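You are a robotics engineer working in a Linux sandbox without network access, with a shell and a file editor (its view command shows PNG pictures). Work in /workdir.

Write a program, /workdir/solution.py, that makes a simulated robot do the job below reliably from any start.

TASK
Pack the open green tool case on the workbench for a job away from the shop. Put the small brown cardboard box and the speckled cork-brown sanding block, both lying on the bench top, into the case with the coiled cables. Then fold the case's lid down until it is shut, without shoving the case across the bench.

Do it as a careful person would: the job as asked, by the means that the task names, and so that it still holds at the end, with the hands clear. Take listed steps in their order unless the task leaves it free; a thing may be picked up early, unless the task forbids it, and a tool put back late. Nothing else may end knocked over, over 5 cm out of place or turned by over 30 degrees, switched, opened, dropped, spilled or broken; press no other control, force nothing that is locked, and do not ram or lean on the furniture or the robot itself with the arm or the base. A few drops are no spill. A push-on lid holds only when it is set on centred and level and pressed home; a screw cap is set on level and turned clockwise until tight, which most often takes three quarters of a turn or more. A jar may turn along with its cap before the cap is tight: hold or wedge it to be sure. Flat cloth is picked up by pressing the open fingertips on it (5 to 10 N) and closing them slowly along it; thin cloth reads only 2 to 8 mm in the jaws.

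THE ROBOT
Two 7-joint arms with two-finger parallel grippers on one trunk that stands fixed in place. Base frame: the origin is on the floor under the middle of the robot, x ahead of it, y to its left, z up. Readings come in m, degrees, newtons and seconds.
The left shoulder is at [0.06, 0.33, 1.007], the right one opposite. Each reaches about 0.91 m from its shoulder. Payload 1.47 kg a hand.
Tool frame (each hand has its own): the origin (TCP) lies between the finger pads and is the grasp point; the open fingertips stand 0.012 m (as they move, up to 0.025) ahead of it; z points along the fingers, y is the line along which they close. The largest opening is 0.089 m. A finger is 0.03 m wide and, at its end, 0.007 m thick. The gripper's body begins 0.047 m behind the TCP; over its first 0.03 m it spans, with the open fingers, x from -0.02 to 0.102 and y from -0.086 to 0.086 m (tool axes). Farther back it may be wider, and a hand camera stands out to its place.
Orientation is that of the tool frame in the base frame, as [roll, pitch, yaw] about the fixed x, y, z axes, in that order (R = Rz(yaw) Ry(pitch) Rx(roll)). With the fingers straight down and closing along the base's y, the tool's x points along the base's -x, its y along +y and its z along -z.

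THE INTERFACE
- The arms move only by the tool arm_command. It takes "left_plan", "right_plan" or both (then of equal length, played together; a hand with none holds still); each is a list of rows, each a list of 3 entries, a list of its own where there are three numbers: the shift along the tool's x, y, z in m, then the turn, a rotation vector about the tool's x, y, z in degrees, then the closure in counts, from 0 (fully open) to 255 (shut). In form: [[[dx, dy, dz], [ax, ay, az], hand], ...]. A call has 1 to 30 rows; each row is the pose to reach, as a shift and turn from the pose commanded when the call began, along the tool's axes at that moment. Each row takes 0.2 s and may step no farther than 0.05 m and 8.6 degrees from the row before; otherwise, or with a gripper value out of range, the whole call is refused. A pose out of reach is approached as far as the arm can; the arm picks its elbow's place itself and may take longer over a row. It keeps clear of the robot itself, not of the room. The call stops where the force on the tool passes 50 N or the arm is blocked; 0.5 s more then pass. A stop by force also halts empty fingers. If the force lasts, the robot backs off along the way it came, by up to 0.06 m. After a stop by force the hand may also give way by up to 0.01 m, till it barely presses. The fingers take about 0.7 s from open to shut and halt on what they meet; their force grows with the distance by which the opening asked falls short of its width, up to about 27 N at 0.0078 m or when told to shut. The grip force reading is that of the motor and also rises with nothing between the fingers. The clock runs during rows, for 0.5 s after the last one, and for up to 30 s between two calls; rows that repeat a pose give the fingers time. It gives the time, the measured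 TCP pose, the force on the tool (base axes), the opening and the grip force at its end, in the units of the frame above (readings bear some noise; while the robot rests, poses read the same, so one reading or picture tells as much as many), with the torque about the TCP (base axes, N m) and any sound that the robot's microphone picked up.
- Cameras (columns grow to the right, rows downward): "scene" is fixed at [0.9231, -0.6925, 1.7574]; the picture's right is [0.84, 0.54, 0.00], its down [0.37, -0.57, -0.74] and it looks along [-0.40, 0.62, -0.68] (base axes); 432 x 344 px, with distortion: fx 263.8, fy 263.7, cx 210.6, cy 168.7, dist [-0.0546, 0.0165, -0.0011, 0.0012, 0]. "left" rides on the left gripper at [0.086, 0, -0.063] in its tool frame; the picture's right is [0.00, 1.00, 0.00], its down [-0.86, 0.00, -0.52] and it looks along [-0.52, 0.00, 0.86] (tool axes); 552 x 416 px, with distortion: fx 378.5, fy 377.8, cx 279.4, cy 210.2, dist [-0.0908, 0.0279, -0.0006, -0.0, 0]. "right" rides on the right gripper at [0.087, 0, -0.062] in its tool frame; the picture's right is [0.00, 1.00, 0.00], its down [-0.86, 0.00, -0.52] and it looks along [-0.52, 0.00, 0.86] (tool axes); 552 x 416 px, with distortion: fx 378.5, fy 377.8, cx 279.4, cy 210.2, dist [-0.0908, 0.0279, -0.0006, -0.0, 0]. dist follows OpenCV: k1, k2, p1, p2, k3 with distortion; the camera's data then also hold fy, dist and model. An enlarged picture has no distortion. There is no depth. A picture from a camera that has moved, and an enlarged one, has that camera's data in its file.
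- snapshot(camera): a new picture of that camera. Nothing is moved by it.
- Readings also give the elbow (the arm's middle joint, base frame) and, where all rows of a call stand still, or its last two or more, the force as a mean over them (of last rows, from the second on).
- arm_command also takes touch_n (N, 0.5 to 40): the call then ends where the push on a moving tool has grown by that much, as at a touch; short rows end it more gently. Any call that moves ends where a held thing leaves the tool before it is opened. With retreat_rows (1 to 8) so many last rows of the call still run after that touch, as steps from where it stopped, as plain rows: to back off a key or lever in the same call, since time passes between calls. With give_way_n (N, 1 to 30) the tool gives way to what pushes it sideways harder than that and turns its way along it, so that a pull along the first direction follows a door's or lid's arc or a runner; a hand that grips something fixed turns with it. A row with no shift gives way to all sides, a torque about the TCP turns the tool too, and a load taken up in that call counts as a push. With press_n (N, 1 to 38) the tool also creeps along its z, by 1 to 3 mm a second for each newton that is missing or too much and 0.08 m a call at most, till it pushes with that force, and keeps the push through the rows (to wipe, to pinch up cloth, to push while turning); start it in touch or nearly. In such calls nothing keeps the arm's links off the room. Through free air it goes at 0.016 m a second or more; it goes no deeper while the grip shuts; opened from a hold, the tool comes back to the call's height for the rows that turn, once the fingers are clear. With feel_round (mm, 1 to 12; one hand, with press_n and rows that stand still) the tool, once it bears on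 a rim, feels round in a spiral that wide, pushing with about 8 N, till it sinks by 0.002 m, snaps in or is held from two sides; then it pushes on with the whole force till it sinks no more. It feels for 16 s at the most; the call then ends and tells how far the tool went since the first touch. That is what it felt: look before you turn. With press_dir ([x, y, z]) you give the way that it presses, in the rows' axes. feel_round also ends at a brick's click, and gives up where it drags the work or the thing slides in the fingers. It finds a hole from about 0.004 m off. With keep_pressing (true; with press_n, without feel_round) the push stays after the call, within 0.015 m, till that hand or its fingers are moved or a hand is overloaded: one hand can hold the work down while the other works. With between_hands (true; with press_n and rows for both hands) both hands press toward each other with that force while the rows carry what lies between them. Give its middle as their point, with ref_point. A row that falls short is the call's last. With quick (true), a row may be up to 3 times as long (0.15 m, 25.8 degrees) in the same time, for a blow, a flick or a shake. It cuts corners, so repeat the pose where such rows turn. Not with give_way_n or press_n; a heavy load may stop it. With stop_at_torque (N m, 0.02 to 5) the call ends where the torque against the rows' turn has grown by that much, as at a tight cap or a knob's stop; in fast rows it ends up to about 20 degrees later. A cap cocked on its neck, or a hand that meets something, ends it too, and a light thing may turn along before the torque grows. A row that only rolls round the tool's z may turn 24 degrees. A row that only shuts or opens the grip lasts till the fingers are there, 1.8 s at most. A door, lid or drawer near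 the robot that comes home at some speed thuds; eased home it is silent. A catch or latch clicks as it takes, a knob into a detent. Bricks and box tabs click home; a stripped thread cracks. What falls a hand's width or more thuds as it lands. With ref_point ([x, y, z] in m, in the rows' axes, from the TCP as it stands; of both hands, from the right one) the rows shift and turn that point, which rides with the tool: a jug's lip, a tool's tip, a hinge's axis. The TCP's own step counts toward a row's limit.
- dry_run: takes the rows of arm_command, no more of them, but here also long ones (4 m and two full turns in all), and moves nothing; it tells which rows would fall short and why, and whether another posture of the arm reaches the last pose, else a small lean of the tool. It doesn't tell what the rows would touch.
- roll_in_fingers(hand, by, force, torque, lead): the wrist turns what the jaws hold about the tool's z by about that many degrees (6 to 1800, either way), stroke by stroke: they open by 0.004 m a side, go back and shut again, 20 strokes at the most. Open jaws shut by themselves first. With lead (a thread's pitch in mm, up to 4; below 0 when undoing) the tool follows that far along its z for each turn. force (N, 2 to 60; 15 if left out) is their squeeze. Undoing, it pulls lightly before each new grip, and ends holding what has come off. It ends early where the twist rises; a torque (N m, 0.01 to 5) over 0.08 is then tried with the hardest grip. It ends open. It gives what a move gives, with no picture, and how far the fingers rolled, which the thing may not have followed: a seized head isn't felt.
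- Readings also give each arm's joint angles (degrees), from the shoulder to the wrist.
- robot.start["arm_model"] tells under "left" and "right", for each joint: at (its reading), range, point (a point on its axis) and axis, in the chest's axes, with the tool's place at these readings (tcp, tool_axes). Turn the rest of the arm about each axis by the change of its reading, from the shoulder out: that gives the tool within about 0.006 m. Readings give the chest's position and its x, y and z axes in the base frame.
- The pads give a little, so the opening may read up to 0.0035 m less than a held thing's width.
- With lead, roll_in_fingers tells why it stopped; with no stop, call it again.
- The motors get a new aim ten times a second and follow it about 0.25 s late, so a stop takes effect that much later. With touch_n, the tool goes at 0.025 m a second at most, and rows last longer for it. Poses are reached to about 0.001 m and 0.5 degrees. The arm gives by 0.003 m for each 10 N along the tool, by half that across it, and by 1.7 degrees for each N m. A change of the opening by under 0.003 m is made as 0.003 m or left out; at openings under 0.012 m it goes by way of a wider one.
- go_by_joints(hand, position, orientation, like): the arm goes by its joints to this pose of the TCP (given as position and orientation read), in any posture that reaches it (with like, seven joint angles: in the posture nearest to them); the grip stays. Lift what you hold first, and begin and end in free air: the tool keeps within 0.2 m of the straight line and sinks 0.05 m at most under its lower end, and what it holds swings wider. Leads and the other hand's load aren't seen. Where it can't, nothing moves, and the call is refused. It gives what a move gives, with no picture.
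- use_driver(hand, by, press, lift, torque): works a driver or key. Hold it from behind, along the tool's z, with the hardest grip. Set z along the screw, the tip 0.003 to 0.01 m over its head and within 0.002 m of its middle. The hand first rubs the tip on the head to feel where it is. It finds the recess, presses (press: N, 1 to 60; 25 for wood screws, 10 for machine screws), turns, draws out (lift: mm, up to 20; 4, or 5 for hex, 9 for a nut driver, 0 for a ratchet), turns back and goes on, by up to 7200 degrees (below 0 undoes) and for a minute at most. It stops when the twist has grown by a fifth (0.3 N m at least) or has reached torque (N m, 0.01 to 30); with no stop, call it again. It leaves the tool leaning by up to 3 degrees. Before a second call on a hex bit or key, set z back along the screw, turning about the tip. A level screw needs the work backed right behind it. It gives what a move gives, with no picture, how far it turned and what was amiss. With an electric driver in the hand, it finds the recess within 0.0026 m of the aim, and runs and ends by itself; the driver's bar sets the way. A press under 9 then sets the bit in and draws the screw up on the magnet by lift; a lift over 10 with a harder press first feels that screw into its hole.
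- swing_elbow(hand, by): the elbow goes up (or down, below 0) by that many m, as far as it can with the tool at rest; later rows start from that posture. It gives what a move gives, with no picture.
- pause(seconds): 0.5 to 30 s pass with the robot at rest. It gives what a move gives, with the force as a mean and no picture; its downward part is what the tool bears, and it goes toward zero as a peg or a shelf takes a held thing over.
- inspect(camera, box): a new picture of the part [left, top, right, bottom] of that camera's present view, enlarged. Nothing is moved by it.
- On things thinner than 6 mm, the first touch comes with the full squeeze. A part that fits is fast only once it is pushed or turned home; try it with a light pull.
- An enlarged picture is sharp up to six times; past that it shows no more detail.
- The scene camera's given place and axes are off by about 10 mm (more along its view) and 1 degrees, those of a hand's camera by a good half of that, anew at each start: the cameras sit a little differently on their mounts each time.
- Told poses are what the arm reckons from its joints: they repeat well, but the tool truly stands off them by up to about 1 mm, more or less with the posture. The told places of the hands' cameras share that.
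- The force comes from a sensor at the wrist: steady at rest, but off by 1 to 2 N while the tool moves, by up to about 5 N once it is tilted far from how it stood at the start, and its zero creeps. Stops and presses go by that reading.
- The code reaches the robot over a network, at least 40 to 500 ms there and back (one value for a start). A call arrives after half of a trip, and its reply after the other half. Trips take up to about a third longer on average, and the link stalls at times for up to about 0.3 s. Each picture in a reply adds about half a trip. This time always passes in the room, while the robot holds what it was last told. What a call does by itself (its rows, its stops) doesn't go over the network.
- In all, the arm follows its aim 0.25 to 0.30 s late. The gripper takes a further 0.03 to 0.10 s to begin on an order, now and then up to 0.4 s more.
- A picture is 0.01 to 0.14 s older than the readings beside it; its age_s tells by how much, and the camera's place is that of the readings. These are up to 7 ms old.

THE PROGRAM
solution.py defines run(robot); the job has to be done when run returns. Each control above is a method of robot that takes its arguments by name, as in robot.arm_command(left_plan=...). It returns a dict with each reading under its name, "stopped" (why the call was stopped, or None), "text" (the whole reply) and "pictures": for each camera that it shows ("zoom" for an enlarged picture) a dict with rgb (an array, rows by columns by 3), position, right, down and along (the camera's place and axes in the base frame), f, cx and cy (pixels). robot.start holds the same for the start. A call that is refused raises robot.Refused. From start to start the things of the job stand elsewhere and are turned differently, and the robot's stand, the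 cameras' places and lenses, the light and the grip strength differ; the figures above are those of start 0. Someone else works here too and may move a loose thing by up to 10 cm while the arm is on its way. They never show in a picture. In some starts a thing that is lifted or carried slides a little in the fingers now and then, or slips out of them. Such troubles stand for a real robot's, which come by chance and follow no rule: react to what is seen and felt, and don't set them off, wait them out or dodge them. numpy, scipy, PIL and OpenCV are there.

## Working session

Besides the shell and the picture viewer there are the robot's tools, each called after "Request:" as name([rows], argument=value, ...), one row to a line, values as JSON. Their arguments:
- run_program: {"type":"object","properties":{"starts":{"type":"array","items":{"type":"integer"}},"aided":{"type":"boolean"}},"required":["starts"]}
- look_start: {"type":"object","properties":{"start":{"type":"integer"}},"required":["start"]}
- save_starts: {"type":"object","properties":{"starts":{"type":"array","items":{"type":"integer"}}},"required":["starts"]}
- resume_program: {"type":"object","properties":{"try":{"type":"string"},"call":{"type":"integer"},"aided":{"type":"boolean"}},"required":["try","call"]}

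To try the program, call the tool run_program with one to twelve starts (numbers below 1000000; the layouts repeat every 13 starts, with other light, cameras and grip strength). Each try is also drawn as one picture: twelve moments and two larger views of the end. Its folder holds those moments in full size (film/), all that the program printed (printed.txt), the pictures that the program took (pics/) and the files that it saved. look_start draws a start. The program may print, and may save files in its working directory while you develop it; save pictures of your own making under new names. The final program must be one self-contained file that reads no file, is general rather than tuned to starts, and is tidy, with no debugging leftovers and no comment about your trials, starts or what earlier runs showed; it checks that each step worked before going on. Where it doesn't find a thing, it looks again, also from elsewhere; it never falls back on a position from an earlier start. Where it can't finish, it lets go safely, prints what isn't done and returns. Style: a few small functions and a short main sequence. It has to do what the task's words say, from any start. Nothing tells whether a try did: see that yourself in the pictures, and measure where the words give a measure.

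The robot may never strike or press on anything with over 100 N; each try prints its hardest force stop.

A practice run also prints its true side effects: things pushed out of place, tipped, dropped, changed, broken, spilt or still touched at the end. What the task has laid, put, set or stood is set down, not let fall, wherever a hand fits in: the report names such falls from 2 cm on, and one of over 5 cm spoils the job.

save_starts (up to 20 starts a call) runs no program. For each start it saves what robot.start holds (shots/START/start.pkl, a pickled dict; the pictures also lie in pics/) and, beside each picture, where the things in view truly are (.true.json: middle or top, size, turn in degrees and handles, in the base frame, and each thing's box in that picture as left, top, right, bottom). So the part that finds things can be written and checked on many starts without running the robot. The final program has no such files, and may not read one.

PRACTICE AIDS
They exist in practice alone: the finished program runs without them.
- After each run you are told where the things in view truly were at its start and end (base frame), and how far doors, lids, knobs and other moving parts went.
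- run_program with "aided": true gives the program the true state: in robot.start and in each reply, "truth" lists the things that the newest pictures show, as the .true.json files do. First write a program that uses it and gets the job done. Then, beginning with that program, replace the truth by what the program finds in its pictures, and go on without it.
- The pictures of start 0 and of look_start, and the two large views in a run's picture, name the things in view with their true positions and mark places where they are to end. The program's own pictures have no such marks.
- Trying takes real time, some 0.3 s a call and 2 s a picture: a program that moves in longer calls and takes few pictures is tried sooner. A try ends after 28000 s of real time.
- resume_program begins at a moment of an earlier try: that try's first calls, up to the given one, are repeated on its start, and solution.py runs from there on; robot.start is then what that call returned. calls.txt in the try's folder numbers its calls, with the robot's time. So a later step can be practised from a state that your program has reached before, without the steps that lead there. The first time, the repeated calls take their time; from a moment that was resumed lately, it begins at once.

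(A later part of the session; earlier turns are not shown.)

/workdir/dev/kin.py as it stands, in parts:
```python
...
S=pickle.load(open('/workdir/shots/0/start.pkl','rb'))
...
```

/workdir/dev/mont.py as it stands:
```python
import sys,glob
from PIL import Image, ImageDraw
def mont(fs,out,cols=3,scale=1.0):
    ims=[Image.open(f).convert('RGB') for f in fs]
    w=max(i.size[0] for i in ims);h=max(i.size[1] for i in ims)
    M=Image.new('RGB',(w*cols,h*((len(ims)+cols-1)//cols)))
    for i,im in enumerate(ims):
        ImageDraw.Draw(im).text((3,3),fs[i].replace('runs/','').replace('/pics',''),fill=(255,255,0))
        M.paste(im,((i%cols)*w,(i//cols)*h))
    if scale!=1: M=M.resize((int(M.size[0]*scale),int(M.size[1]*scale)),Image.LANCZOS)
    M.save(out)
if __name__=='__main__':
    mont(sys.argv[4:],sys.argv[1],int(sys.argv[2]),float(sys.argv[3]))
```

View /workdir/pics/a.png

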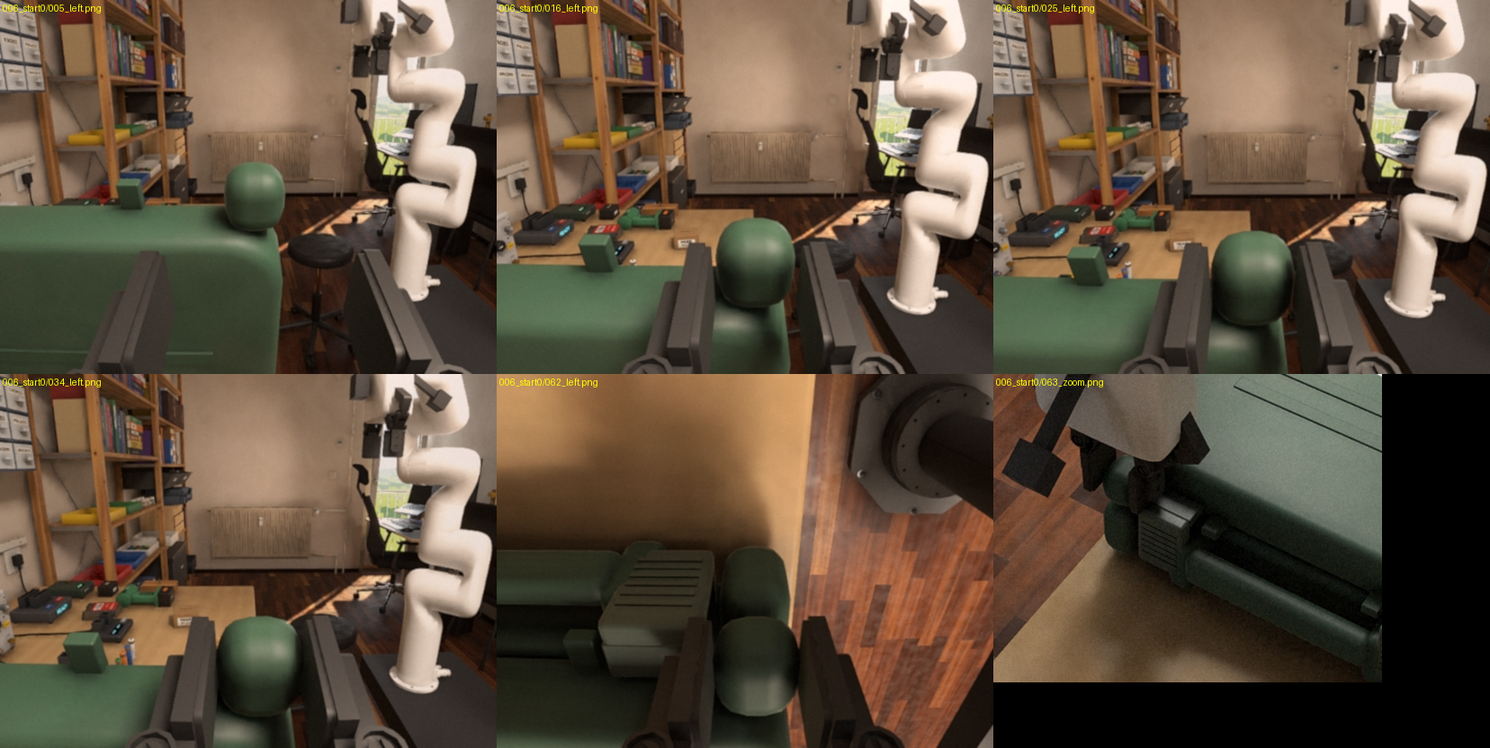

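```bash
cd /workdir; cat > solution.py <<'EOF'
import pickle
import numpy as np
from scipy.spatial.transform import Rotation

BENCH = 0.86
MAX_OPENING = 0.089
LEAN = 20
SHOULDER = {"left": np.array([0.06, 0.33, 1.007]), "right": np.array([0.06, -0.33, 1.007])}
LOG = []

def turn(axis, degrees):
    return Rotation.from_euler(axis, degrees, degrees=True).as_matrix()

def facing(heading, lean=0):
    return turn("z", heading) @ np.diag([1.0, -1, -1]) @ turn("y", lean)

def stretch(hand, p, R):
    d = p - 0.246 * R[:, 2] - SHOULDER[hand]
    h = d @ R[:, 2]
    return np.hypot(h, np.linalg.norm(d - h * R[:, 2]) - 0.076)

class Arm:
    def __init__(self, robot, hand):
        self.robot, self.hand, self.reply, self.opening = robot, hand, robot.start, MAX_OPENING
    def read(self, name):
        return self.reply[f"{self.hand}_{name}"]
    @property
    def pose(self):
        return np.array(self.read("position")), turn("xyz", self.read("orientation"))
    def move(self, *poses, step=0.035, **options):
        path = [self.pose]
        for p, R in poses:
            p0, R0 = path[-1]
            spin = Rotation.from_matrix(R0.T @ R).as_rotvec()
            n = int(max(np.linalg.norm(p - p0) / step, np.degrees(np.linalg.norm(spin)) / 7)) + 1
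            path += [(p0 + (p - p0) * k / n, R0 @ Rotation.from_rotvec(spin * k / n).as_matrix()) for k in range(1, n + 1)]
        path = path[1:] + path[-1:]
        closure = int(round(255 * (1 - self.opening / MAX_OPENING)))
        for first in range(0, len(path), 30):
            p0, R0 = self.pose
            part = path[first:first + 30]
            rows = [[((p - p0) @ R0).tolist(), Rotation.from_matrix(R0.T @ R).as_rotvec(degrees=True).tolist(), closure] for p, R in part]
            self.reply = self.robot.arm_command(**{f"{self.hand}_plan": rows}, **options)
            err = np.linalg.norm(self.pose[0] - part[-1][0])
            print(self.reply['t'], self.hand, np.round(part[-1][0], 3), 'err %.4f' % err, 'str %.3f' % stretch(self.hand, *part[-1]), self.reply['stopped'], [int(a) for a in self.read('joint angles')], self.read('contact_force'), self.read('width'), self.read('grip_force'), self.reply.get('heard', ''))
            if self.reply["stopped"] or err > 0.006:
                return False
        return True
    def grip(self, opening):
        self.opening = opening
        self.move(self.pose)
        return self.read("width")
    def look(self, tag):
        r = self.robot.snapshot(camera=self.hand)
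        LOG.append(dict(tag=tag, pic=r['pictures'][self.hand], truth=r.get('truth'), pose=self.pose, width=self.read('width')))
        return {t['name']: t for t in r['truth'] if not (t['name']=='small tool case' and 'top' not in t)}

def wrap(a): return (a + 180) % 360 - 180

def pack(arm, name, case, spot, heading):
    arm.move((np.array([0.55, -0.33, 1.2]), facing(0, 25)))
    t = arm.look('survey')[name]
    for k in range(3):
        c = np.array(t['centre'])
        A = np.degrees(np.arctan2(c[1] + 0.33, c[0] - 0.06))
        psi = min((wrap(t['yaw']), wrap(t['yaw'] + 180)), key=lambda a: abs(wrap(a - A)))
        R = facing(psi, LEAN)
        g = np.r_[c[:2], BENCH + t['size'][2] + (0.001 if t['size'][2] < 0.04 else -0.004)]
        arm.move((g + [0, 0, 0.10], R))
        t = arm.look('hover')[name]
        if np.linalg.norm(np.array(t['centre']) - c) > 0.003:
            print('MOVED', c, t); continue
        arm.move((g + [0, 0, 0.035], R))
        t = arm.look('low')[name]
        if np.linalg.norm(np.array(t['centre']) - c) < 0.003: break
        print('MOVED low', c, t)
        arm.move((g + [0, 0, 0.10], R))
    arm.move((g, R), touch_n=5)
    arm.grip(t['size'][1] - 0.009)
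    up = 0.10
    ok = arm.move((g + [0, 0, up], R), step=0.02)
    print(arm.look('held').get(name))
    s = np.r_[case[:2] + spot, g[2]]
    Rs = facing(heading, LEAN)
    ok = ok and arm.move((s + [0, 0, up], Rs), step=0.025)
    print(arm.look('held').get(name))
    if not ok:
        print(arm.reply['text']); arm.grip(MAX_OPENING); arm.move((arm.pose[0] + [0, 0, 0.08], arm.pose[1])); print(arm.look('lost').get(name)); return
    arm.move((s + [0, 0, 0.04], Rs), step=0.02)
    arm.move((s + [0, 0, 0.004], Rs), touch_n=3, step=0.004)
    print(arm.look('down').get(name))
    arm.grip(t['size'][1] + 0.018)
    arm.move((arm.pose[0] - 0.08 * Rs[:, 2], Rs), step=0.02)
    arm.grip(MAX_OPENING)
    print(arm.look('placed').get(name))

def run(robot):
    left, right = Arm(robot, "left"), Arm(robot, "right")
    LOG.append(dict(tag='start', pic=robot.start['pictures']['right'], truth=robot.start['truth'], pose=right.pose, width=0.089))
    case = np.array([t for t in robot.start['truth'] if 'top' in t][0]['top'])
    left.move((np.array([0.33, 0.45, 1.28]), facing(-90)))
    for p, h, l in [((0.52, -0.16, 1.17), 150, -5), ((0.60, -0.12, 1.17), 85, 25), ((0.62, -0.26, 1.20), 30, 40), ((0.55, -0.33, 1.2), -20, 25)]:
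        right.move((np.array(p), facing(h, l)))
        right.look('cal')
    def case_views(tag):
        for d, h, l in [((-0.06, -0.11, 1.19), 0, 32), ((-0.05, -0.08, 1.17), 60, 35)]:
            right.move((np.r_[case[:2], 0] + d, facing(h, l)))
            right.look(tag)
    case_views('case')
    pack(right, 'cardboard box', case, (-0.055, 0.06), 45)
    pack(right, 'sanding block', case, (0, -0.06), 0)
    case_views('packed')
    right.move((np.array([0.45, -0.42, 1.2]), facing(0, 25)))
    piv = case + [0, 0.16, 0.046]
    def knob(th, n=0.044):
        R = turn('x', -th)
        return piv + R @ [-0.1275, -0.339, n], R @ facing(-90)
    left.opening = 0.06
    left.move((np.array([0.36, piv[1] + 0.23, 1.25]), knob(105)[1]), knob(105, 0.11))
    left.look('knob')
    left.move(knob(105, 0.07))
    left.move(knob(105), touch_n=4)
    left.grip(0.02)
    left.move(*[knob(th) for th in np.linspace(102, 4, 34)])
    left.move(knob(-0.8), touch_n=4, step=0.003)
    left.grip(0.045)
    left.move((left.pose[0] + [-0.0, 0, 0.04], left.pose[1]), (np.array([0.35, 0.3, 1.2]), facing(-90)))
    case_views('shut')
    pickle.dump(LOG, open('log.pkl', 'wb'))
EOF
```

```text
(no output)
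```

Request:
run_program(starts=[0], aided=true)

```text
start 0: the program ran to its end; ended at 112 s after 70 calls; force stops 0; side effects: none; picture: runs/007_start0/film.png
truly, at the start (base frame, m): cardboard box middle [0.691, -0.45, 0.882], turned -171.0 degrees; small tool case top [0.64, 0.085, 0.868], turned 0.0 degrees; sanding block middle [0.581, -0.283, 0.875], turned -175.0 degrees; small tool case lid middle [0.64, 0.316, 1.071], turned to 105.0 degrees (shut 0.0, open 105.0)
truly, at the end (base frame, m): small tool case lid middle [0.639, 0.074, 0.942], turned to -0.0 degrees (shut 0.0, open 105.0); small tool case left latch middle [0.548, -0.096, 0.905], slid to 0.023 (shut 0.0, open 0.023); small tool case middle [0.639, 0.067, 0.887], turned 0.0 degrees; small tool case right latch middle [0.731, -0.096, 0.905], slid to 0.023 (shut 0.0, open 0.023); rechargeable battery middle [0.789, -0.177, 0.884], turned -90.0 degrees; sleeved wire on its holder middle [0.802, 0.17, 0.87], turned -90.0 degrees; rechargeable battery middle [0.79, -0.205, 0.884], turned -90.0 degrees; rechargeable battery middle [0.788, -0.233, 0.884], turned -90.0 degrees; five volt counter module middle [0.91, 0.02, 0.873], turned -90.0 degrees; oscilloscope probe middle [0.878, -0.091, 0.866], turned -90.0 degrees; rechargeable battery middle [0.789, -0.263, 0.884], turned -90.0 degrees; twelve volt lamp module middle [0.91, 0.09, 0.877], turned -90.0 degrees
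truly, parts that move: small tool case lid turns from 0 (shut) to 105 (open) degrees: 105 at the start, -0 to 105 on the way, -0 at the end; small tool case left latch slides from 0 (shut) to 23 (open) mm: 23 at the start, 23 to 23 on the way, 23 at the end; small tool case right latch slides from 0 (shut) to 23 (open) mm: 23 at the start, 23 to 23 on the way, 23 at the end; battery tester test key slides from 0 (shut) to 3 (open) mm: -0 at the start, -0 to -0 on the way, -0 at the end; battery charger drain key slides from 0 (shut) to 3 (open) mm: -0 at the start, -0 to -0 on the way, -0 at the end; bench drawer marked drivers slides from 0 (shut) to 464 (open) mm: 0 at the start, 0 to 0 on the way, 0 at the end; hot air gun trigger slides from 0 (shut) to 9 (open) mm: -0 at the start, -0 to -0 on the way, -0 at the end
84, -16, 48, 44] [0.2, -0.2, -0.5] 0.062 21.9 
{'name': 'sanding block', 'centre': [0.642, 0.026, 0.903], 'size': [0.11, 0.062, 0.03], 'yaw': 180.0, 'tilt': 5, 'foot_top_z': [0.883, 0.923]}
68.7 right [0.641 0.025 0.929] err 0.0001 str 0.555 None [33, 31, 1, 85, -16, 48, 44] [-0.1, -0.3, -0.1] 0.0801 0.1 
70.5 right [0.613 0.026 1.005] err 0.0008 str 0.556 None [33, 23, 3, 85, -15, 55, 43] [0.1, -0.2, -0.2] 0.0801 0.0 
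71.8 right [0.613 0.025 1.005] err 0.0002 str 0.555 None [33, 23, 3, 85, -15, 55, 43] [0.0, -0.3, -0.2] 0.0889 0.2 
{'name': 'sanding block', 'centre': [0.642, 0.026, 0.898], 'size': [0.11, 0.062, 0.03], 'yaw': 180.0, 'tilt': 0, 'foot_top_z': [0.883, 0.913]}
74.1 right [ 0.58  -0.025  1.19 ] err 0.0013 str 0.557 None [34, 5, 2, 84, -21, 64, 41] [0.0, -0.3, -0.4] 0.0889 0.0 
76.9 right [0.59  0.005 1.17 ] err 0.0002 str 0.548 None [23, 7, 3, 87, 21, 56, -40] [0.3, -0.1, 0.1] 0.0889 0.1 
80.4 right [ 0.45 -0.42  1.2 ] err 0.0009 str 0.449 None [-1, -31, -10, 115, 0, 71, -11] [-0.1, 0.0, 0.0] 0.0889 0.0 
85.3 left [0.512 0.439 1.213] err 0.0013 str 0.523 None [-12, 32, -41, 88, 104, 149, -108] [0.3, -1.1, -1.4] 0.0601 0.0 
86.7 left [0.512 0.4   1.223] err 0.0005 str 0.502 None [-5, 26, -44, 95, 102, 145, -109] [0.4, -0.8, -1.3] 0.0601 0.0 
88.5 left [0.512 0.375 1.23 ] err 0.0004 str 0.489 None [-1, 22, -44, 99, 100, 141, -110] [0.3, -1.1, -1.2] 0.0601 0.0 
90.0 left [0.512 0.375 1.23 ] err 0.0001 str 0.488 None [-1, 22, -44, 98, 100, 141, -110] [0.9, 0.1, -1.4] 0.0299 26.2 
96.6 left [ 0.513 -0.069  1.049] err 0.0021 str 0.554 None [48, 17, -13, 85, 17, 69, -59] [0.7, 2.8, -2.4] 0.0299 26.7 
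98.2 left [ 0.512 -0.09   0.982] err 0.0012 str 0.572 None [51, 27, -13, 79, 9, 71, -52] [0.0, 1.6, -1.6] 0.0299 26.2 
100.8 left [ 0.513 -0.095  0.953] err 0.0060 str 0.580 stopped in row 10 (left hand): the force on the tool changed by as much as was asked; the commanded pose now lies on the row's line, as far along as the tool got [52, 30, -13, 76, 7, 72, -51] [0.1, 1.0, 0.1] 0.0299 26.3 
102.0 left [ 0.512 -0.095  0.959] err 0.0000 str 0.578 None [52, 30, -13, 76, 7, 72, -51] [-0.3, 0.3, 0.0] 0.0449 0.0 
106.1 left [0.35 0.3  1.2 ] err 0.0017 str 0.489 None [43, -32, -21, 104, -11, 106, -68] [0.0, 0.0, -0.1] 0.0449 0.0 
109.5 right [ 0.58  -0.025  1.19 ] err 0.0006 str 0.557 None [9, 7, 30, 83, -25, 66, 43] [-0.3, -0.1, -0.2] 0.0889 0.0 
112.2 right [0.59  0.005 1.17 ] err 0.0004 str 0.548 None [-1, 8, 30, 88, 16, 55, -37] [0.1, 0.1, 0.0] 0.0889 0.1
```

```bash
cd /workdir; ls runs/007_start0; sed -E 's/stopped in row ([0-9]+).*tool got/STOP\1/' runs/007_start0/printed.txt | cut -c1-150 | head -36;  python3 dev/mont.py pics/a.png 5 0.62 $(ls runs/007_start0/pics/*.png | grep -v /000_)
```

```text
calls.txt
film
film.png
log.pkl
pics
printed.txt
solution.py
3.4 left [0.33 0.45 1.28] err 0.0005 str 0.563 None [7, -21, -19, 82, -7, 117, -104] [0.0, -0.1, 0.2] 0.0889 0.0 
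6.2 right [ 0.52 -0.16  1.17] err 0.0005 str 0.569 None [33, 3, -12, 80, -3, 93, -128] [0.1, -0.2, 0.2] 0.0889 0.1 
9.4 right [ 0.6  -0.12  1.17] err 0.0006 str 0.597 None [24, 17, -17, 67, 29, 90, -75] [0.0, 0.2, 0.1] 0.0889 0.1 
12.2 right [ 0.62 -0.26  1.2 ] err 0.0006 str 0.494 None [22, -8, -19, 103, 19, 49, -35] [0.3, 0.0, -0.3] 0.0889 0.0 
14.7 right [ 0.55 -0.33  1.2 ] err 0.0009 str 0.504 None [14, -13, -8, 100, -13, 70, 28] [-0.3, -0.3, -0.1] 0.0889 0.1 
17.5 right [ 0.58  -0.025  1.19 ] err 0.0013 str 0.557 None [27, 6, 10, 84, -21, 65, 42] [0.2, -0.1, 0.0] 0.0889 0.0 
20.3 right [0.59  0.005 1.17 ] err 0.0006 str 0.548 None [16, 7, 10, 87, 19, 56, -39] [0.1, -0.1, 0.1] 0.0889 0.0 
23.4 right [ 0.55 -0.33  1.2 ] err 0.0006 str 0.498 None [0, -14, 0, 102, 0, 66, 0] [0.0, -0.2, 0.0] 0.0889 0.0 
26.1 right [ 0.691 -0.45   1.001] err 0.0013 str 0.531 None [-7, 19, -6, 92, 12, 50, -28] [-0.1, -0.1, -0.1] 0.0889 0.2 
27.5 right [ 0.691 -0.45   0.936] err 0.0008 str 0.510 None [-7, 22, -5, 99, 14, 40, -31] [0.1, -0.3, -0.1] 0.0889 0.0 
29.9 right [ 0.691 -0.45   0.901] err 0.0007 str 0.502 None [-8, 24, -4, 101, 15, 36, -32] [-0.1, -0.1, 0.1] 0.0889 0.0 
31.9 right [ 0.691 -0.451  0.901] err 0.0003 str 0.502 None [-8, 24, -4, 101, 15, 36, -32] [-0.6, -0.3, 0.6] 0.0587 26.0 
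33.7 right [ 0.691 -0.45   1.001] err 0.0006 str 0.531 None [-7, 19, -6, 93, 12, 49, -28] [0.0, -0.2, -0.7] 0.0587 25.6 
{'name': 'cardboard box', 'centre': [0.692, -0.45, 0.982], 'size': [0.07, 0.06, 0.045], 'yaw': -171.0, 'tilt': 0, 'foot_top_z': [0.959, 1.005]}
39.7 right [0.585 0.145 1.001] err 0.0010 str 0.587 None [34, 33, 11, 73, -6, 54, 0] [0.0, 0.0, -0.8] 0.0587 26.0 
{'name': 'cardboard box', 'centre': [0.586, 0.146, 0.982], 'size': [0.07, 0.06, 0.045], 'yaw': -135.0, 'tilt': 0, 'foot_top_z': [0.96, 1.005]}
41.4 right [0.585 0.145 0.941] err 0.0007 str 0.570 None [34, 34, 10, 80, -7, 45, 0] [0.1, -0.3, -0.9] 0.0587 26.1 
43.3 right [0.585 0.145 0.905] err 0.0191 str 0.562 STOP6 [34, 35, 10, 81, -7, 43, 0] [0.2, -0.1, 0.5] 0.0587 26.0 
{'name': 'cardboard box', 'centre': [0.586, 0.145, 0.905], 'size': [0.07, 0.06, 0.045], 'yaw': -135.0, 'tilt': 0, 'foot_top_z': [0.883, 0.928]}
44.6 right [0.585 0.145 0.924] err 0.0000 str 0.566 None [34, 35, 10, 81, -7, 43, 0] [0.1, -0.2, -0.1] 0.0781 0.1 
46.3 right [0.566 0.125 0.999] err 0.0005 str 0.561 None [32, 26, 11, 82, -5, 51, 0] [0.0, -0.1, -0.1] 0.0781 0.1 
47.5 right [0.566 0.126 1.   ] err 0.0001 str 0.562 None [32, 26, 11, 82, -5, 51, 0] [0.0, -0.3, 0.1] 0.0889 0.0 
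{'name': 'cardboard box', 'centre': [0.586, 0.145, 0.905], 'size': [0.07, 0.06, 0.045], 'yaw': -135.0, 'tilt': 0, 'foot_top_z': [0.883, 0.928]}
51.5 right [ 0.55 -0.33  1.2 ] err 0.0013 str 0.498 None [9, -14, -7, 103, -2, 66, 1] [0.0, -0.2, 0.0] 0.0889 0.0 
53.8 right [ 0.581 -0.283  0.991] err 0.0008 str 0.413 None [10, -3, -5, 124, -1, 39, 1] [-0.1, -0.3, -0.3] 0.0889 0.0 
55.2 right [ 0.581 -0.283  0.926] err 0.0004 str 0.388 None [10, 1, -5, 129, 0, 29, 0] [0.0, -0.1, -0.2] 0.0889 0.0 
57.6 right [ 0.581 -0.283  0.891] err 0.0006 str 0.378 None [10, 4, -5, 132, 1, 22, -1] [0.3, -0.2, 0.0] 0.0889 0.0 
59.0 right [ 0.58  -0.283  0.891] err 0.0004 str 0.377 None [10, 4, -5, 132, 1, 22, 0] [0.2, -0.3, 0.0] 0.062 21.8 
60.9 right [ 0.581 -0.283  0.991] err 0.0005 str 0.413 None [10, -3, -5, 124, 0, 39, 0] [-0.1, -0.4, -0.8] 0.062 21.9 
{'name': 'sanding block', 'centre': [0.581, -0.283, 0.974], 'size': [0.11, 0.062, 0.03], 'yaw': -175.0, 'tilt': 0, 'foot_top_z': [0.959, 0.989]}
64.4 right [0.64  0.025 0.991] err 0.0009 str 0.571 None [30, 28, 5, 79, -16, 55, 42] [0.0, -0.5, -0.7] 0.062 21.9 
{'name': 'sanding block', 'centre': [0.641, 0.025, 0.97], 'size': [0.11, 0.062, 0.03], 'yaw': -180.0, 'tilt': 3, 'foot_top_z': [0.952, 0.987]}
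66.2 right [0.64  0.025 0.931] err 0.0008 str 0.553 None [33, 31, 1, 85, -16, 48, 44] [-0.1, -0.4, -0.5] 0.062 22.0 
67.3 right [0.64  0.025 0.895] err 0.0343 str 0.546 STOP3 [33, 31, 1, 84, -16, 48, 44] [0.2, -0.2, -0.5] 0.062 21.9 
{'name': 'sanding block', 'centre': [0.642, 0.026, 0.903], 'size': [0.11, 0.062, 0.03], 'yaw': 180.0, 'tilt': 5, 'foot_top_z': [0.883, 0.923]}
68.7 right [0.641 0.025 0.929] err 0.0001 str 0.555 None [33, 31, 1, 85, -16, 48, 44] [-0.1, -0.3, -0.1] 0.0801 0.1 
```

View /workdir/pics/a.png

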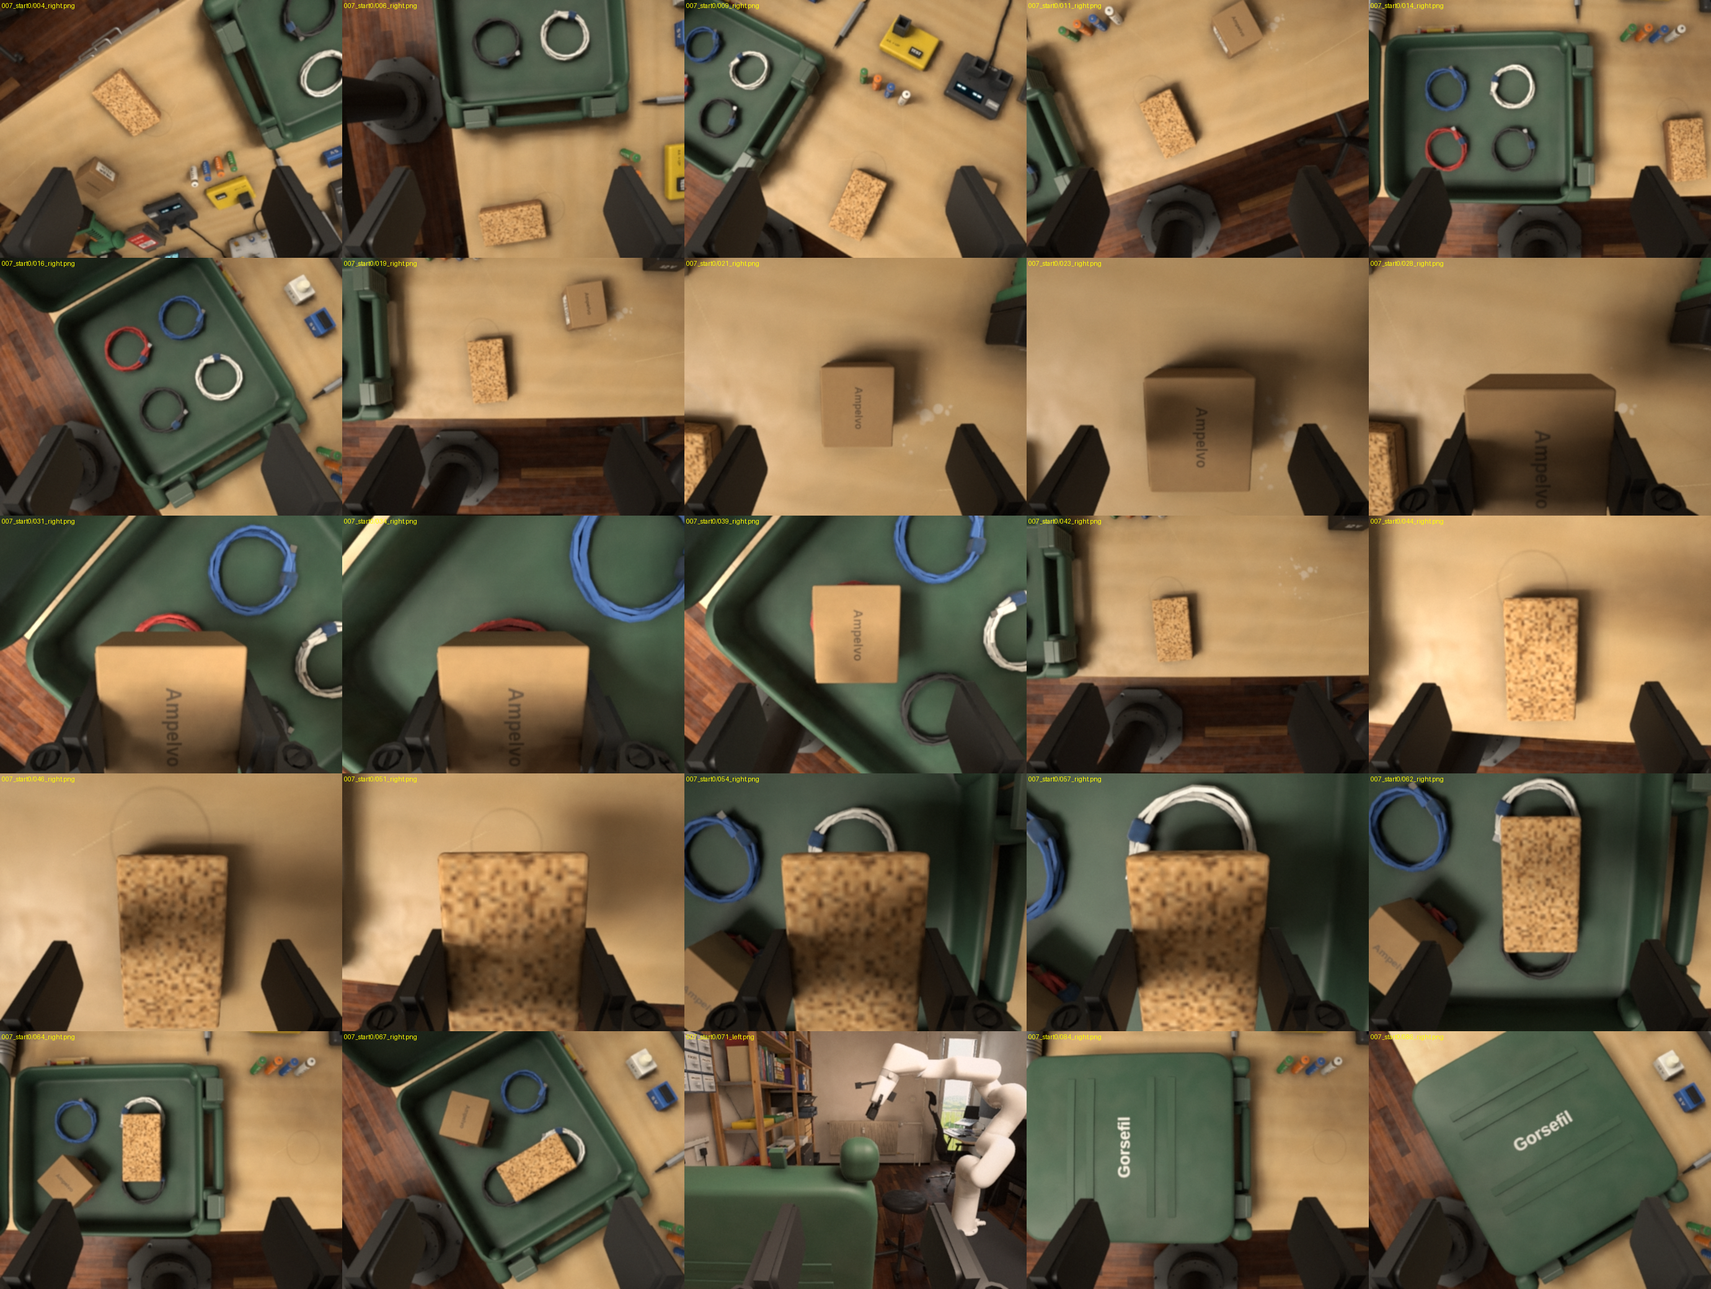

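```bash
cd /workdir; python3 - <<'EOF'
s=open('solution.py').read()
s=s.replace("""    for p, h, l in [((0.52, -0.16, 1.17), 150, -5), ((0.60, -0.12, 1.17), 85, 25), ((0.62, -0.26, 1.20), 30, 40), ((0.55, -0.33, 1.2), -20, 25)]:
        right.move((np.array(p), facing(h, l)))
""","""    for p, h, l in [((0.54, -0.12, 1.15), 160, 25), ((0.60, -0.12, 1.17), 95, 25), ((0.64, -0.25, 1.20), 25, 25), ((0.62, -0.40, 1.2), -30, 10)]:
        right.move((np.array(p), turn('y', -l) @ facing(h, 31)))
""")
s=s.replace("np.array([0.55, -0.33, 1.2]), facing(0, 25)","np.array([0.58, -0.33, 1.22]), facing(0, 33)")
s=s.replace("arm.grip(t['size'][1] - 0.009)","arm.grip(t['size'][1] - 0.015)")
s=s.replace("def run(robot):","def run(robot):\n    try: job(robot)\n    finally: pickle.dump(LOG, open('log.pkl', 'wb'))\n\ndef job(robot):").replace("    case_views('shut')\n    pickle.dump(LOG, open('log.pkl', 'wb'))","    case_views('shut')")
s=s.replace("self.reply['stopped'], [int","str(self.reply['stopped'])[:90], [int")
open('solution.py','w').write(s)
import solution as S, numpy as np
for p, h, l in [((0.54, -0.12, 1.15), 160, 25), ((0.60, -0.12, 1.17), 95, 25), ((0.64, -0.25, 1.20), 25, 25), ((0.62, -0.40, 1.2), -30, 10)]:
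    print(S.stretch('right',np.array(p),S.turn('y', -l) @ S.facing(h, 31)))
EOF
```

```text
0.5919168975989707
0.5151721777549634
0.4390435438664409
0.48835985908769547
```

Request:
run_program(starts=[1,2,3,4,5,6,7,8,9,10,11,12], aided=true)

```text
start 1: the program ran to its end; ended at 105 s after 65 calls; force stops 0; side effects: none; picture: runs/008_start1/film.png
truly, at the start (base frame, m): cardboard box middle [0.509, -0.327, 0.882], turned 97.0 degrees; small tool case top [0.59, 0.035, 0.868], turned 0.0 degrees; sanding block middle [0.622, -0.442, 0.875], turned -121.0 degrees; small tool case lid middle [0.59, 0.266, 1.071], turned to 105.0 degrees (shut 0.0, open 105.0)
truly, at the end (base frame, m): cardboard box middle [0.51, -0.328, 0.882], turned 97.0 degrees; small tool case lid middle [0.59, 0.025, 0.942], turned to -0.0 degrees (shut 0.0, open 105.0); small tool case left latch middle [0.499, -0.145, 0.905], slid to 0.023 (shut 0.0, open 0.023); small tool case middle [0.59, 0.018, 0.887], turned 0.0 degrees; small tool case right latch middle [0.682, -0.145, 0.905], slid to 0.023 (shut 0.0, open 0.023); rechargeable battery middle [0.739, -0.227, 0.884], turned -90.0 degrees; sleeved wire on its holder middle [0.752, 0.12, 0.87], turned -90.0 degrees; rechargeable battery middle [0.74, -0.255, 0.884], turned -90.0 degrees; rechargeable battery middle [0.738, -0.283, 0.884], turned -90.0 degrees; five volt counter module middle [0.86, -0.03, 0.873], turned -90.0 degrees; oscilloscope probe middle [0.828, -0.141, 0.866], turned -90.0 degrees; rechargeable battery middle [0.739, -0.313, 0.884], turned -90.0 degrees; twelve volt lamp module middle [0.86, 0.04, 0.877], turned -90.0 degrees
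truly, parts that move: small tool case lid turns from 0 (shut) to 105 (open) degrees: 105 at the start, -0 to 105 on the way, -0 at the end; small tool case left latch slides from 0 (shut) to 23 (open) mm: 23 at the start, 23 to 23 on the way, 23 at the end; small tool case right latch slides from 0 (shut) to 23 (open) mm: 23 at the start, 23 to 23 on the way, 23 at the end; battery tester test key slides from 0 (shut) to 3 (open) mm: -0 at the start, -0 to -0 on the way, -0 at the end; battery charger drain key slides from 0 (shut) to 3 (open) mm: -0 at the start, -0 to -0 on the way, -0 at the end; cordless driver trigger slides from 0 (shut) to 8 (open) mm: -0 at the start, -0 to -0 on the way, -0 at the end; bench drawer marked drivers slides from 0 (shut) to 464 (open) mm: 0 at the start, 0 to 0 on the way, 0 at the end
on the tool changed by as much as was asked; the  [32, 19, 0, 106, -17, 38, 44] [-0.1, 0.0, 0.4] 0.0619 28.1 
{'name': 'sanding block', 'centre': [0.59, -0.025, 0.898], 'size': [0.11, 0.062, 0.03], 'yaw': 180.0, 'tilt': 0, 'foot_top_z': [0.883, 0.913]}
61.1 right [ 0.59  -0.025  0.915] err 0.0000 str 0.482 None [32, 19, 0, 106, -17, 38, 44] [0.0, 0.0, 0.0] 0.0801 0.0 
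62.8 right [ 0.563 -0.025  0.99 ] err 0.0007 str 0.485 None [33, 10, 1, 106, -15, 48, 43] [0.2, 0.1, 0.1] 0.0801 0.0 
64.0 right [ 0.563 -0.025  0.99 ] err 0.0001 str 0.485 None [33, 10, 1, 106, -15, 48, 43] [0.2, 0.1, -0.1] 0.0889 0.1 
{'name': 'sanding block', 'centre': [0.59, -0.025, 0.898], 'size': [0.11, 0.062, 0.03], 'yaw': 180.0, 'tilt': 0, 'foot_top_z': [0.883, 0.913]}
66.3 right [ 0.53  -0.075  1.19 ] err 0.0008 str 0.505 None [32, -8, 2, 100, -19, 62, 40] [0.0, 0.0, 0.2] 0.0889 0.0 
69.2 right [ 0.54  -0.045  1.17 ] err 0.0009 str 0.497 None [39, -6, -14, 102, 21, 55, -43] [0.0, -0.2, 0.3] 0.0889 0.1 
72.6 right [ 0.45 -0.42  1.2 ] err 0.0009 str 0.449 None [11, -32, -18, 115, -7, 71, -5] [0.2, 0.2, 0.3] 0.0889 0.0 
77.2 left [0.462 0.389 1.213] err 0.0006 str 0.455 None [5, 20, -56, 105, 94, 148, -116] [-0.5, 1.1, -2.2] 0.0601 0.0 
78.7 left [0.462 0.35  1.223] err 0.0009 str 0.434 None [12, 13, -56, 111, 92, 140, -116] [-0.1, 1.1, -2.2] 0.0601 0.0 
80.6 left [0.462 0.325 1.23 ] err 0.0007 str 0.422 None [16, 7, -55, 114, 90, 133, -115] [-0.2, 0.7, -2.3] 0.0601 0.1 
82.0 left [0.462 0.325 1.23 ] err 0.0002 str 0.422 None [16, 7, -55, 114, 90, 133, -115] [-0.4, -0.1, -1.7] 0.0299 27.3 
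88.7 left [ 0.462 -0.119  1.049] err 0.0014 str 0.548 None [44, 15, 0, 87, 11, 66, -49] [-0.8, 0.0, -0.5] 0.0299 27.4 
90.3 left [ 0.462 -0.14   0.982] err 0.0007 str 0.572 None [48, 27, 0, 79, 3, 71, -42] [0.3, 2.5, -2.8] 0.0299 27.7 
93.1 left [ 0.462 -0.145  0.953] err 0.0056 str 0.582 stopped in row 11 (left hand): the force on the tool changed by as much as was asked; the  [51, 30, -3, 76, 2, 72, -41] [0.6, -0.7, 0.3] 0.0299 27.4 
94.3 left [ 0.463 -0.145  0.959] err 0.0001 str 0.580 None [51, 30, -3, 76, 2, 72, -41] [-0.4, 0.0, 0.3] 0.0447 0.0 
98.6 left [0.35 0.3  1.2 ] err 0.0012 str 0.489 None [37, -31, -18, 104, -9, 105, -71] [0.1, -0.3, 0.0] 0.0447 0.0 
101.6 right [ 0.53  -0.075  1.19 ] err 0.0013 str 0.505 None [15, -8, 17, 100, -16, 61, 38] [0.1, -0.2, 0.3] 0.0889 0.0 
104.5 right [ 0.54  -0.045  1.17 ] err 0.0008 str 0.497 None [23, -5, 0, 101, 24, 56, -45] [0.3, -0.2, 0.5] 0.0889 0.0

start 2: the program ran to its end; ended at 120 s after 77 calls; force stops 0; side effects: none; picture: runs/008_start2/film.png
truly, at the start (base frame, m): cardboard box middle [0.592, -0.301, 0.882], turned 80.0 degrees; small tool case top [0.69, 0.085, 0.868], turned 0.0 degrees; sanding block middle [0.721, -0.21, 0.875], turned 27.0 degrees; small tool case lid middle [0.69, 0.316, 1.071], turned to 105.0 degrees (shut 0.0, open 105.0)
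truly, at the end (base frame, m): small tool case lid middle [0.69, 0.075, 0.942], turned to -0.0 degrees (shut 0.0, open 105.0); small tool case left latch middle [0.599, -0.095, 0.905], slid to 0.023 (shut 0.0, open 0.023); small tool case middle [0.69, 0.068, 0.887], turned 0.0 degrees; small tool case right latch middle [0.782, -0.095, 0.905], slid to 0.023 (shut 0.0, open 0.023); rechargeable battery middle [0.839, -0.177, 0.884], turned -90.0 degrees; rechargeable battery middle [0.84, -0.205, 0.884], turned -90.0 degrees; sleeved wire on its holder middle [0.852, 0.17, 0.87], turned -90.0 degrees; rechargeable battery middle [0.838, -0.233, 0.884], turned -90.0 degrees; five volt counter module middle [0.96, 0.02, 0.873], turned -90.0 degrees; oscilloscope probe middle [0.928, -0.091, 0.866], turned -90.0 degrees; rechargeable battery middle [0.839, -0.263, 0.884], turned -90.0 degrees; twelve volt lamp module middle [0.96, 0.09, 0.877], turned -90.0 degrees
truly, parts that move: small tool case lid turns from 0 (shut) to 105 (open) degrees: 105 at the start, 0 to 105 on the way, -0 at the end; small tool case left latch slides from 0 (shut) to 23 (open) mm: 23 at the start, 23 to 23 on the way, 23 at the end; small tool case right latch slides from 0 (shut) to 23 (open) mm: 23 at the start, 23 to 23 on the way, 23 at the end; battery tester test key slides from 0 (shut) to 3 (open) mm: -0 at the start, -0 to -0 on the way, -0 at the end; battery charger drain key slides from 0 (shut) to 3 (open) mm: -0 at the start, -0 to -0 on the way, -0 at the end; bench drawer marked drivers slides from 0 (shut) to 464 (open) mm: 0 at the start, 0 to 0 on the way, 0 at the end; hot air gun trigger slides from 0 (shut) to 9 (open) mm: -0 at the start, -0 to -0 on the way, -0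 at the end
(right hand): the force on the tool changed by as much as was asked; the  [34, 41, -3, 71, -11, 50, 38] [0.7, -0.1, 0.6] 0.0619 28.1 
{'name': 'sanding block', 'centre': [0.69, 0.024, 0.898], 'size': [0.11, 0.062, 0.03], 'yaw': 0.0, 'tilt': 1, 'foot_top_z': [0.883, 0.914]}
75.4 right [0.69  0.025 0.915] err 0.0001 str 0.590 None [34, 41, -3, 71, -11, 50, 38] [0.1, 0.0, 0.2] 0.08 0.1 
77.1 right [0.663 0.025 0.99 ] err 0.0003 str 0.588 None [35, 33, -2, 72, -10, 57, 37] [0.3, -0.1, 0.2] 0.08 0.1 
78.3 right [0.663 0.025 0.99 ] err 0.0002 str 0.588 None [35, 33, -2, 72, -10, 57, 37] [0.2, 0.0, 0.1] 0.0888 0.2 
{'name': 'sanding block', 'centre': [0.69, 0.024, 0.898], 'size': [0.11, 0.062, 0.03], 'yaw': 0.0, 'tilt': 0, 'foot_top_z': [0.883, 0.913]}
80.5 right [ 0.63  -0.025  1.19 ] err 0.0009 str 0.588 None [37, 15, -4, 72, -17, 65, 36] [0.2, 0.0, 0.4] 0.0888 0.2 
83.3 right [0.64  0.005 1.17 ] err 0.0009 str 0.586 None [18, 17, 7, 73, 19, 60, -40] [-0.1, 0.1, 0.4] 0.0888 0.1 
87.1 right [ 0.45 -0.42  1.2 ] err 0.0010 str 0.449 None [-4, -30, -8, 115, 1, 71, -12] [0.3, 0.0, 0.3] 0.0888 0.0 
92.2 left [0.562 0.439 1.213] err 0.0005 str 0.561 None [-13, 39, -40, 78, 115, 147, -101] [0.3, -0.3, -0.6] 0.06 0.2 
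93.6 left [0.562 0.4   1.223] err 0.0004 str 0.541 None [-7, 34, -41, 84, 111, 143, -103] [0.5, -0.2, -0.2] 0.06 0.1 
95.5 left [0.562 0.375 1.23 ] err 0.0008 str 0.529 None [-3, 30, -41, 88, 109, 140, -104] [0.3, -0.4, -0.3] 0.06 0.1 
96.9 left [0.563 0.376 1.23 ] err 0.0001 str 0.528 None [-3, 30, -41, 88, 109, 140, -104] [1.6, -0.2, -0.3] 0.03 27.2 
103.5 left [ 0.562 -0.069  1.049] err 0.0019 str 0.591 None [60, 31, -40, 70, 34, 79, -69] [-0.5, 0.8, -1.6] 0.03 27.8 
105.2 left [ 0.562 -0.09   0.982] err 0.0014 str 0.608 None [61, 42, -39, 62, 28, 81, -63] [-1.6, 0.1, -0.5] 0.03 27.6 
107.6 left [ 0.562 -0.095  0.953] err 0.0071 str 0.615 stopped in row 9 (left hand): the force on the tool changed by as much as was asked; the c [61, 45, -38, 60, 27, 82, -62] [0.5, -0.5, -2.8] 0.03 26.9 
108.8 left [ 0.563 -0.094  0.96 ] err 0.0008 str 0.613 None [61, 45, -39, 59, 27, 82, -61] [0.5, 0.3, -0.2] 0.0449 0.2 
113.1 left [0.35 0.3  1.2 ] err 0.0014 str 0.489 None [69, -41, -32, 103, -22, 111, -55] [0.2, -0.1, -0.1] 0.0449 0.0 
116.5 right [ 0.63  -0.025  1.19 ] err 0.0008 str 0.588 None [12, 16, 27, 72, -28, 68, 42] [0.1, -0.2, 0.3] 0.0888 0.1 
119.3 right [0.64  0.005 1.17 ] err 0.0007 str 0.586 None [-6, 21, 41, 73, 3, 58, -32] [-0.2, 0.0, 0.5] 0.0888 0.1

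start 3: the program ran to its end; ended at 137 s after 75 calls; force stops 0; side effects: none; picture: runs/008_start3/film.png
truly, at the start (base frame, m): cardboard box middle [0.601, -0.196, 0.882], turned -170.0 degrees; small tool case top [0.64, 0.085, 0.868], turned 0.0 degrees; sanding block middle [0.659, -0.341, 0.875], turned 91.0 degrees; small tool case lid middle [0.64, 0.316, 1.071], turned to 105.0 degrees (shut 0.0, open 105.0)
truly, at the end (base frame, m): small tool case lid middle [0.641, 0.076, 0.942], turned to -0.0 degrees (shut 0.0, open 105.0); small tool case left latch middle [0.549, -0.094, 0.905], slid to 0.023 (shut 0.0, open 0.023); small tool case middle [0.641, 0.069, 0.887], turned 0.0 degrees; small tool case right latch middle [0.732, -0.094, 0.905], slid to 0.023 (shut 0.0, open 0.023); rechargeable battery middle [0.789, -0.177, 0.884], turned -90.0 degrees; sleeved wire on its holder middle [0.802, 0.17, 0.87], turned -90.0 degrees; rechargeable battery middle [0.79, -0.205, 0.884], turned -90.0 degrees; rechargeable battery middle [0.788, -0.233, 0.884], turned -90.0 degrees; five volt counter module middle [0.91, 0.02, 0.873], turned -90.0 degrees; oscilloscope probe middle [0.878, -0.091, 0.866], turned -90.0 degrees; rechargeable battery middle [0.789, -0.263, 0.884], turned -90.0 degrees; twelve volt lamp module middle [0.91, 0.09, 0.877], turned -90.0 degrees
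truly, parts that move: small tool case lid turns from 0 (shut) to 105 (open) degrees: 105 at the start, -0 to 105 on the way, -0 at the end; small tool case left latch slides from 0 (shut) to 23 (open) mm: 23 at the start, 23 to 23 on the way, 23 at the end; small tool case right latch slides from 0 (shut) to 23 (open) mm: 23 at the start, 23 to 23 on the way, 23 at the end; battery tester test key slides from 0 (shut) to 3 (open) mm: -0 at the start, -0 to -0 on the way, -0 at the end; battery charger drain key slides from 0 (shut) to 3 (open) mm: -0 at the start, -0 to -0 on the way, -0 at the end; hot air gun trigger slides from 0 (shut) to 9 (open) mm: -0 at the start, -0 to -0 on the way, -0 at the end; bench drawer marked drivers slides from 0 (shut) to 464 (open) mm: 0 at the start, 0 to 0 on the way, 0 at the end
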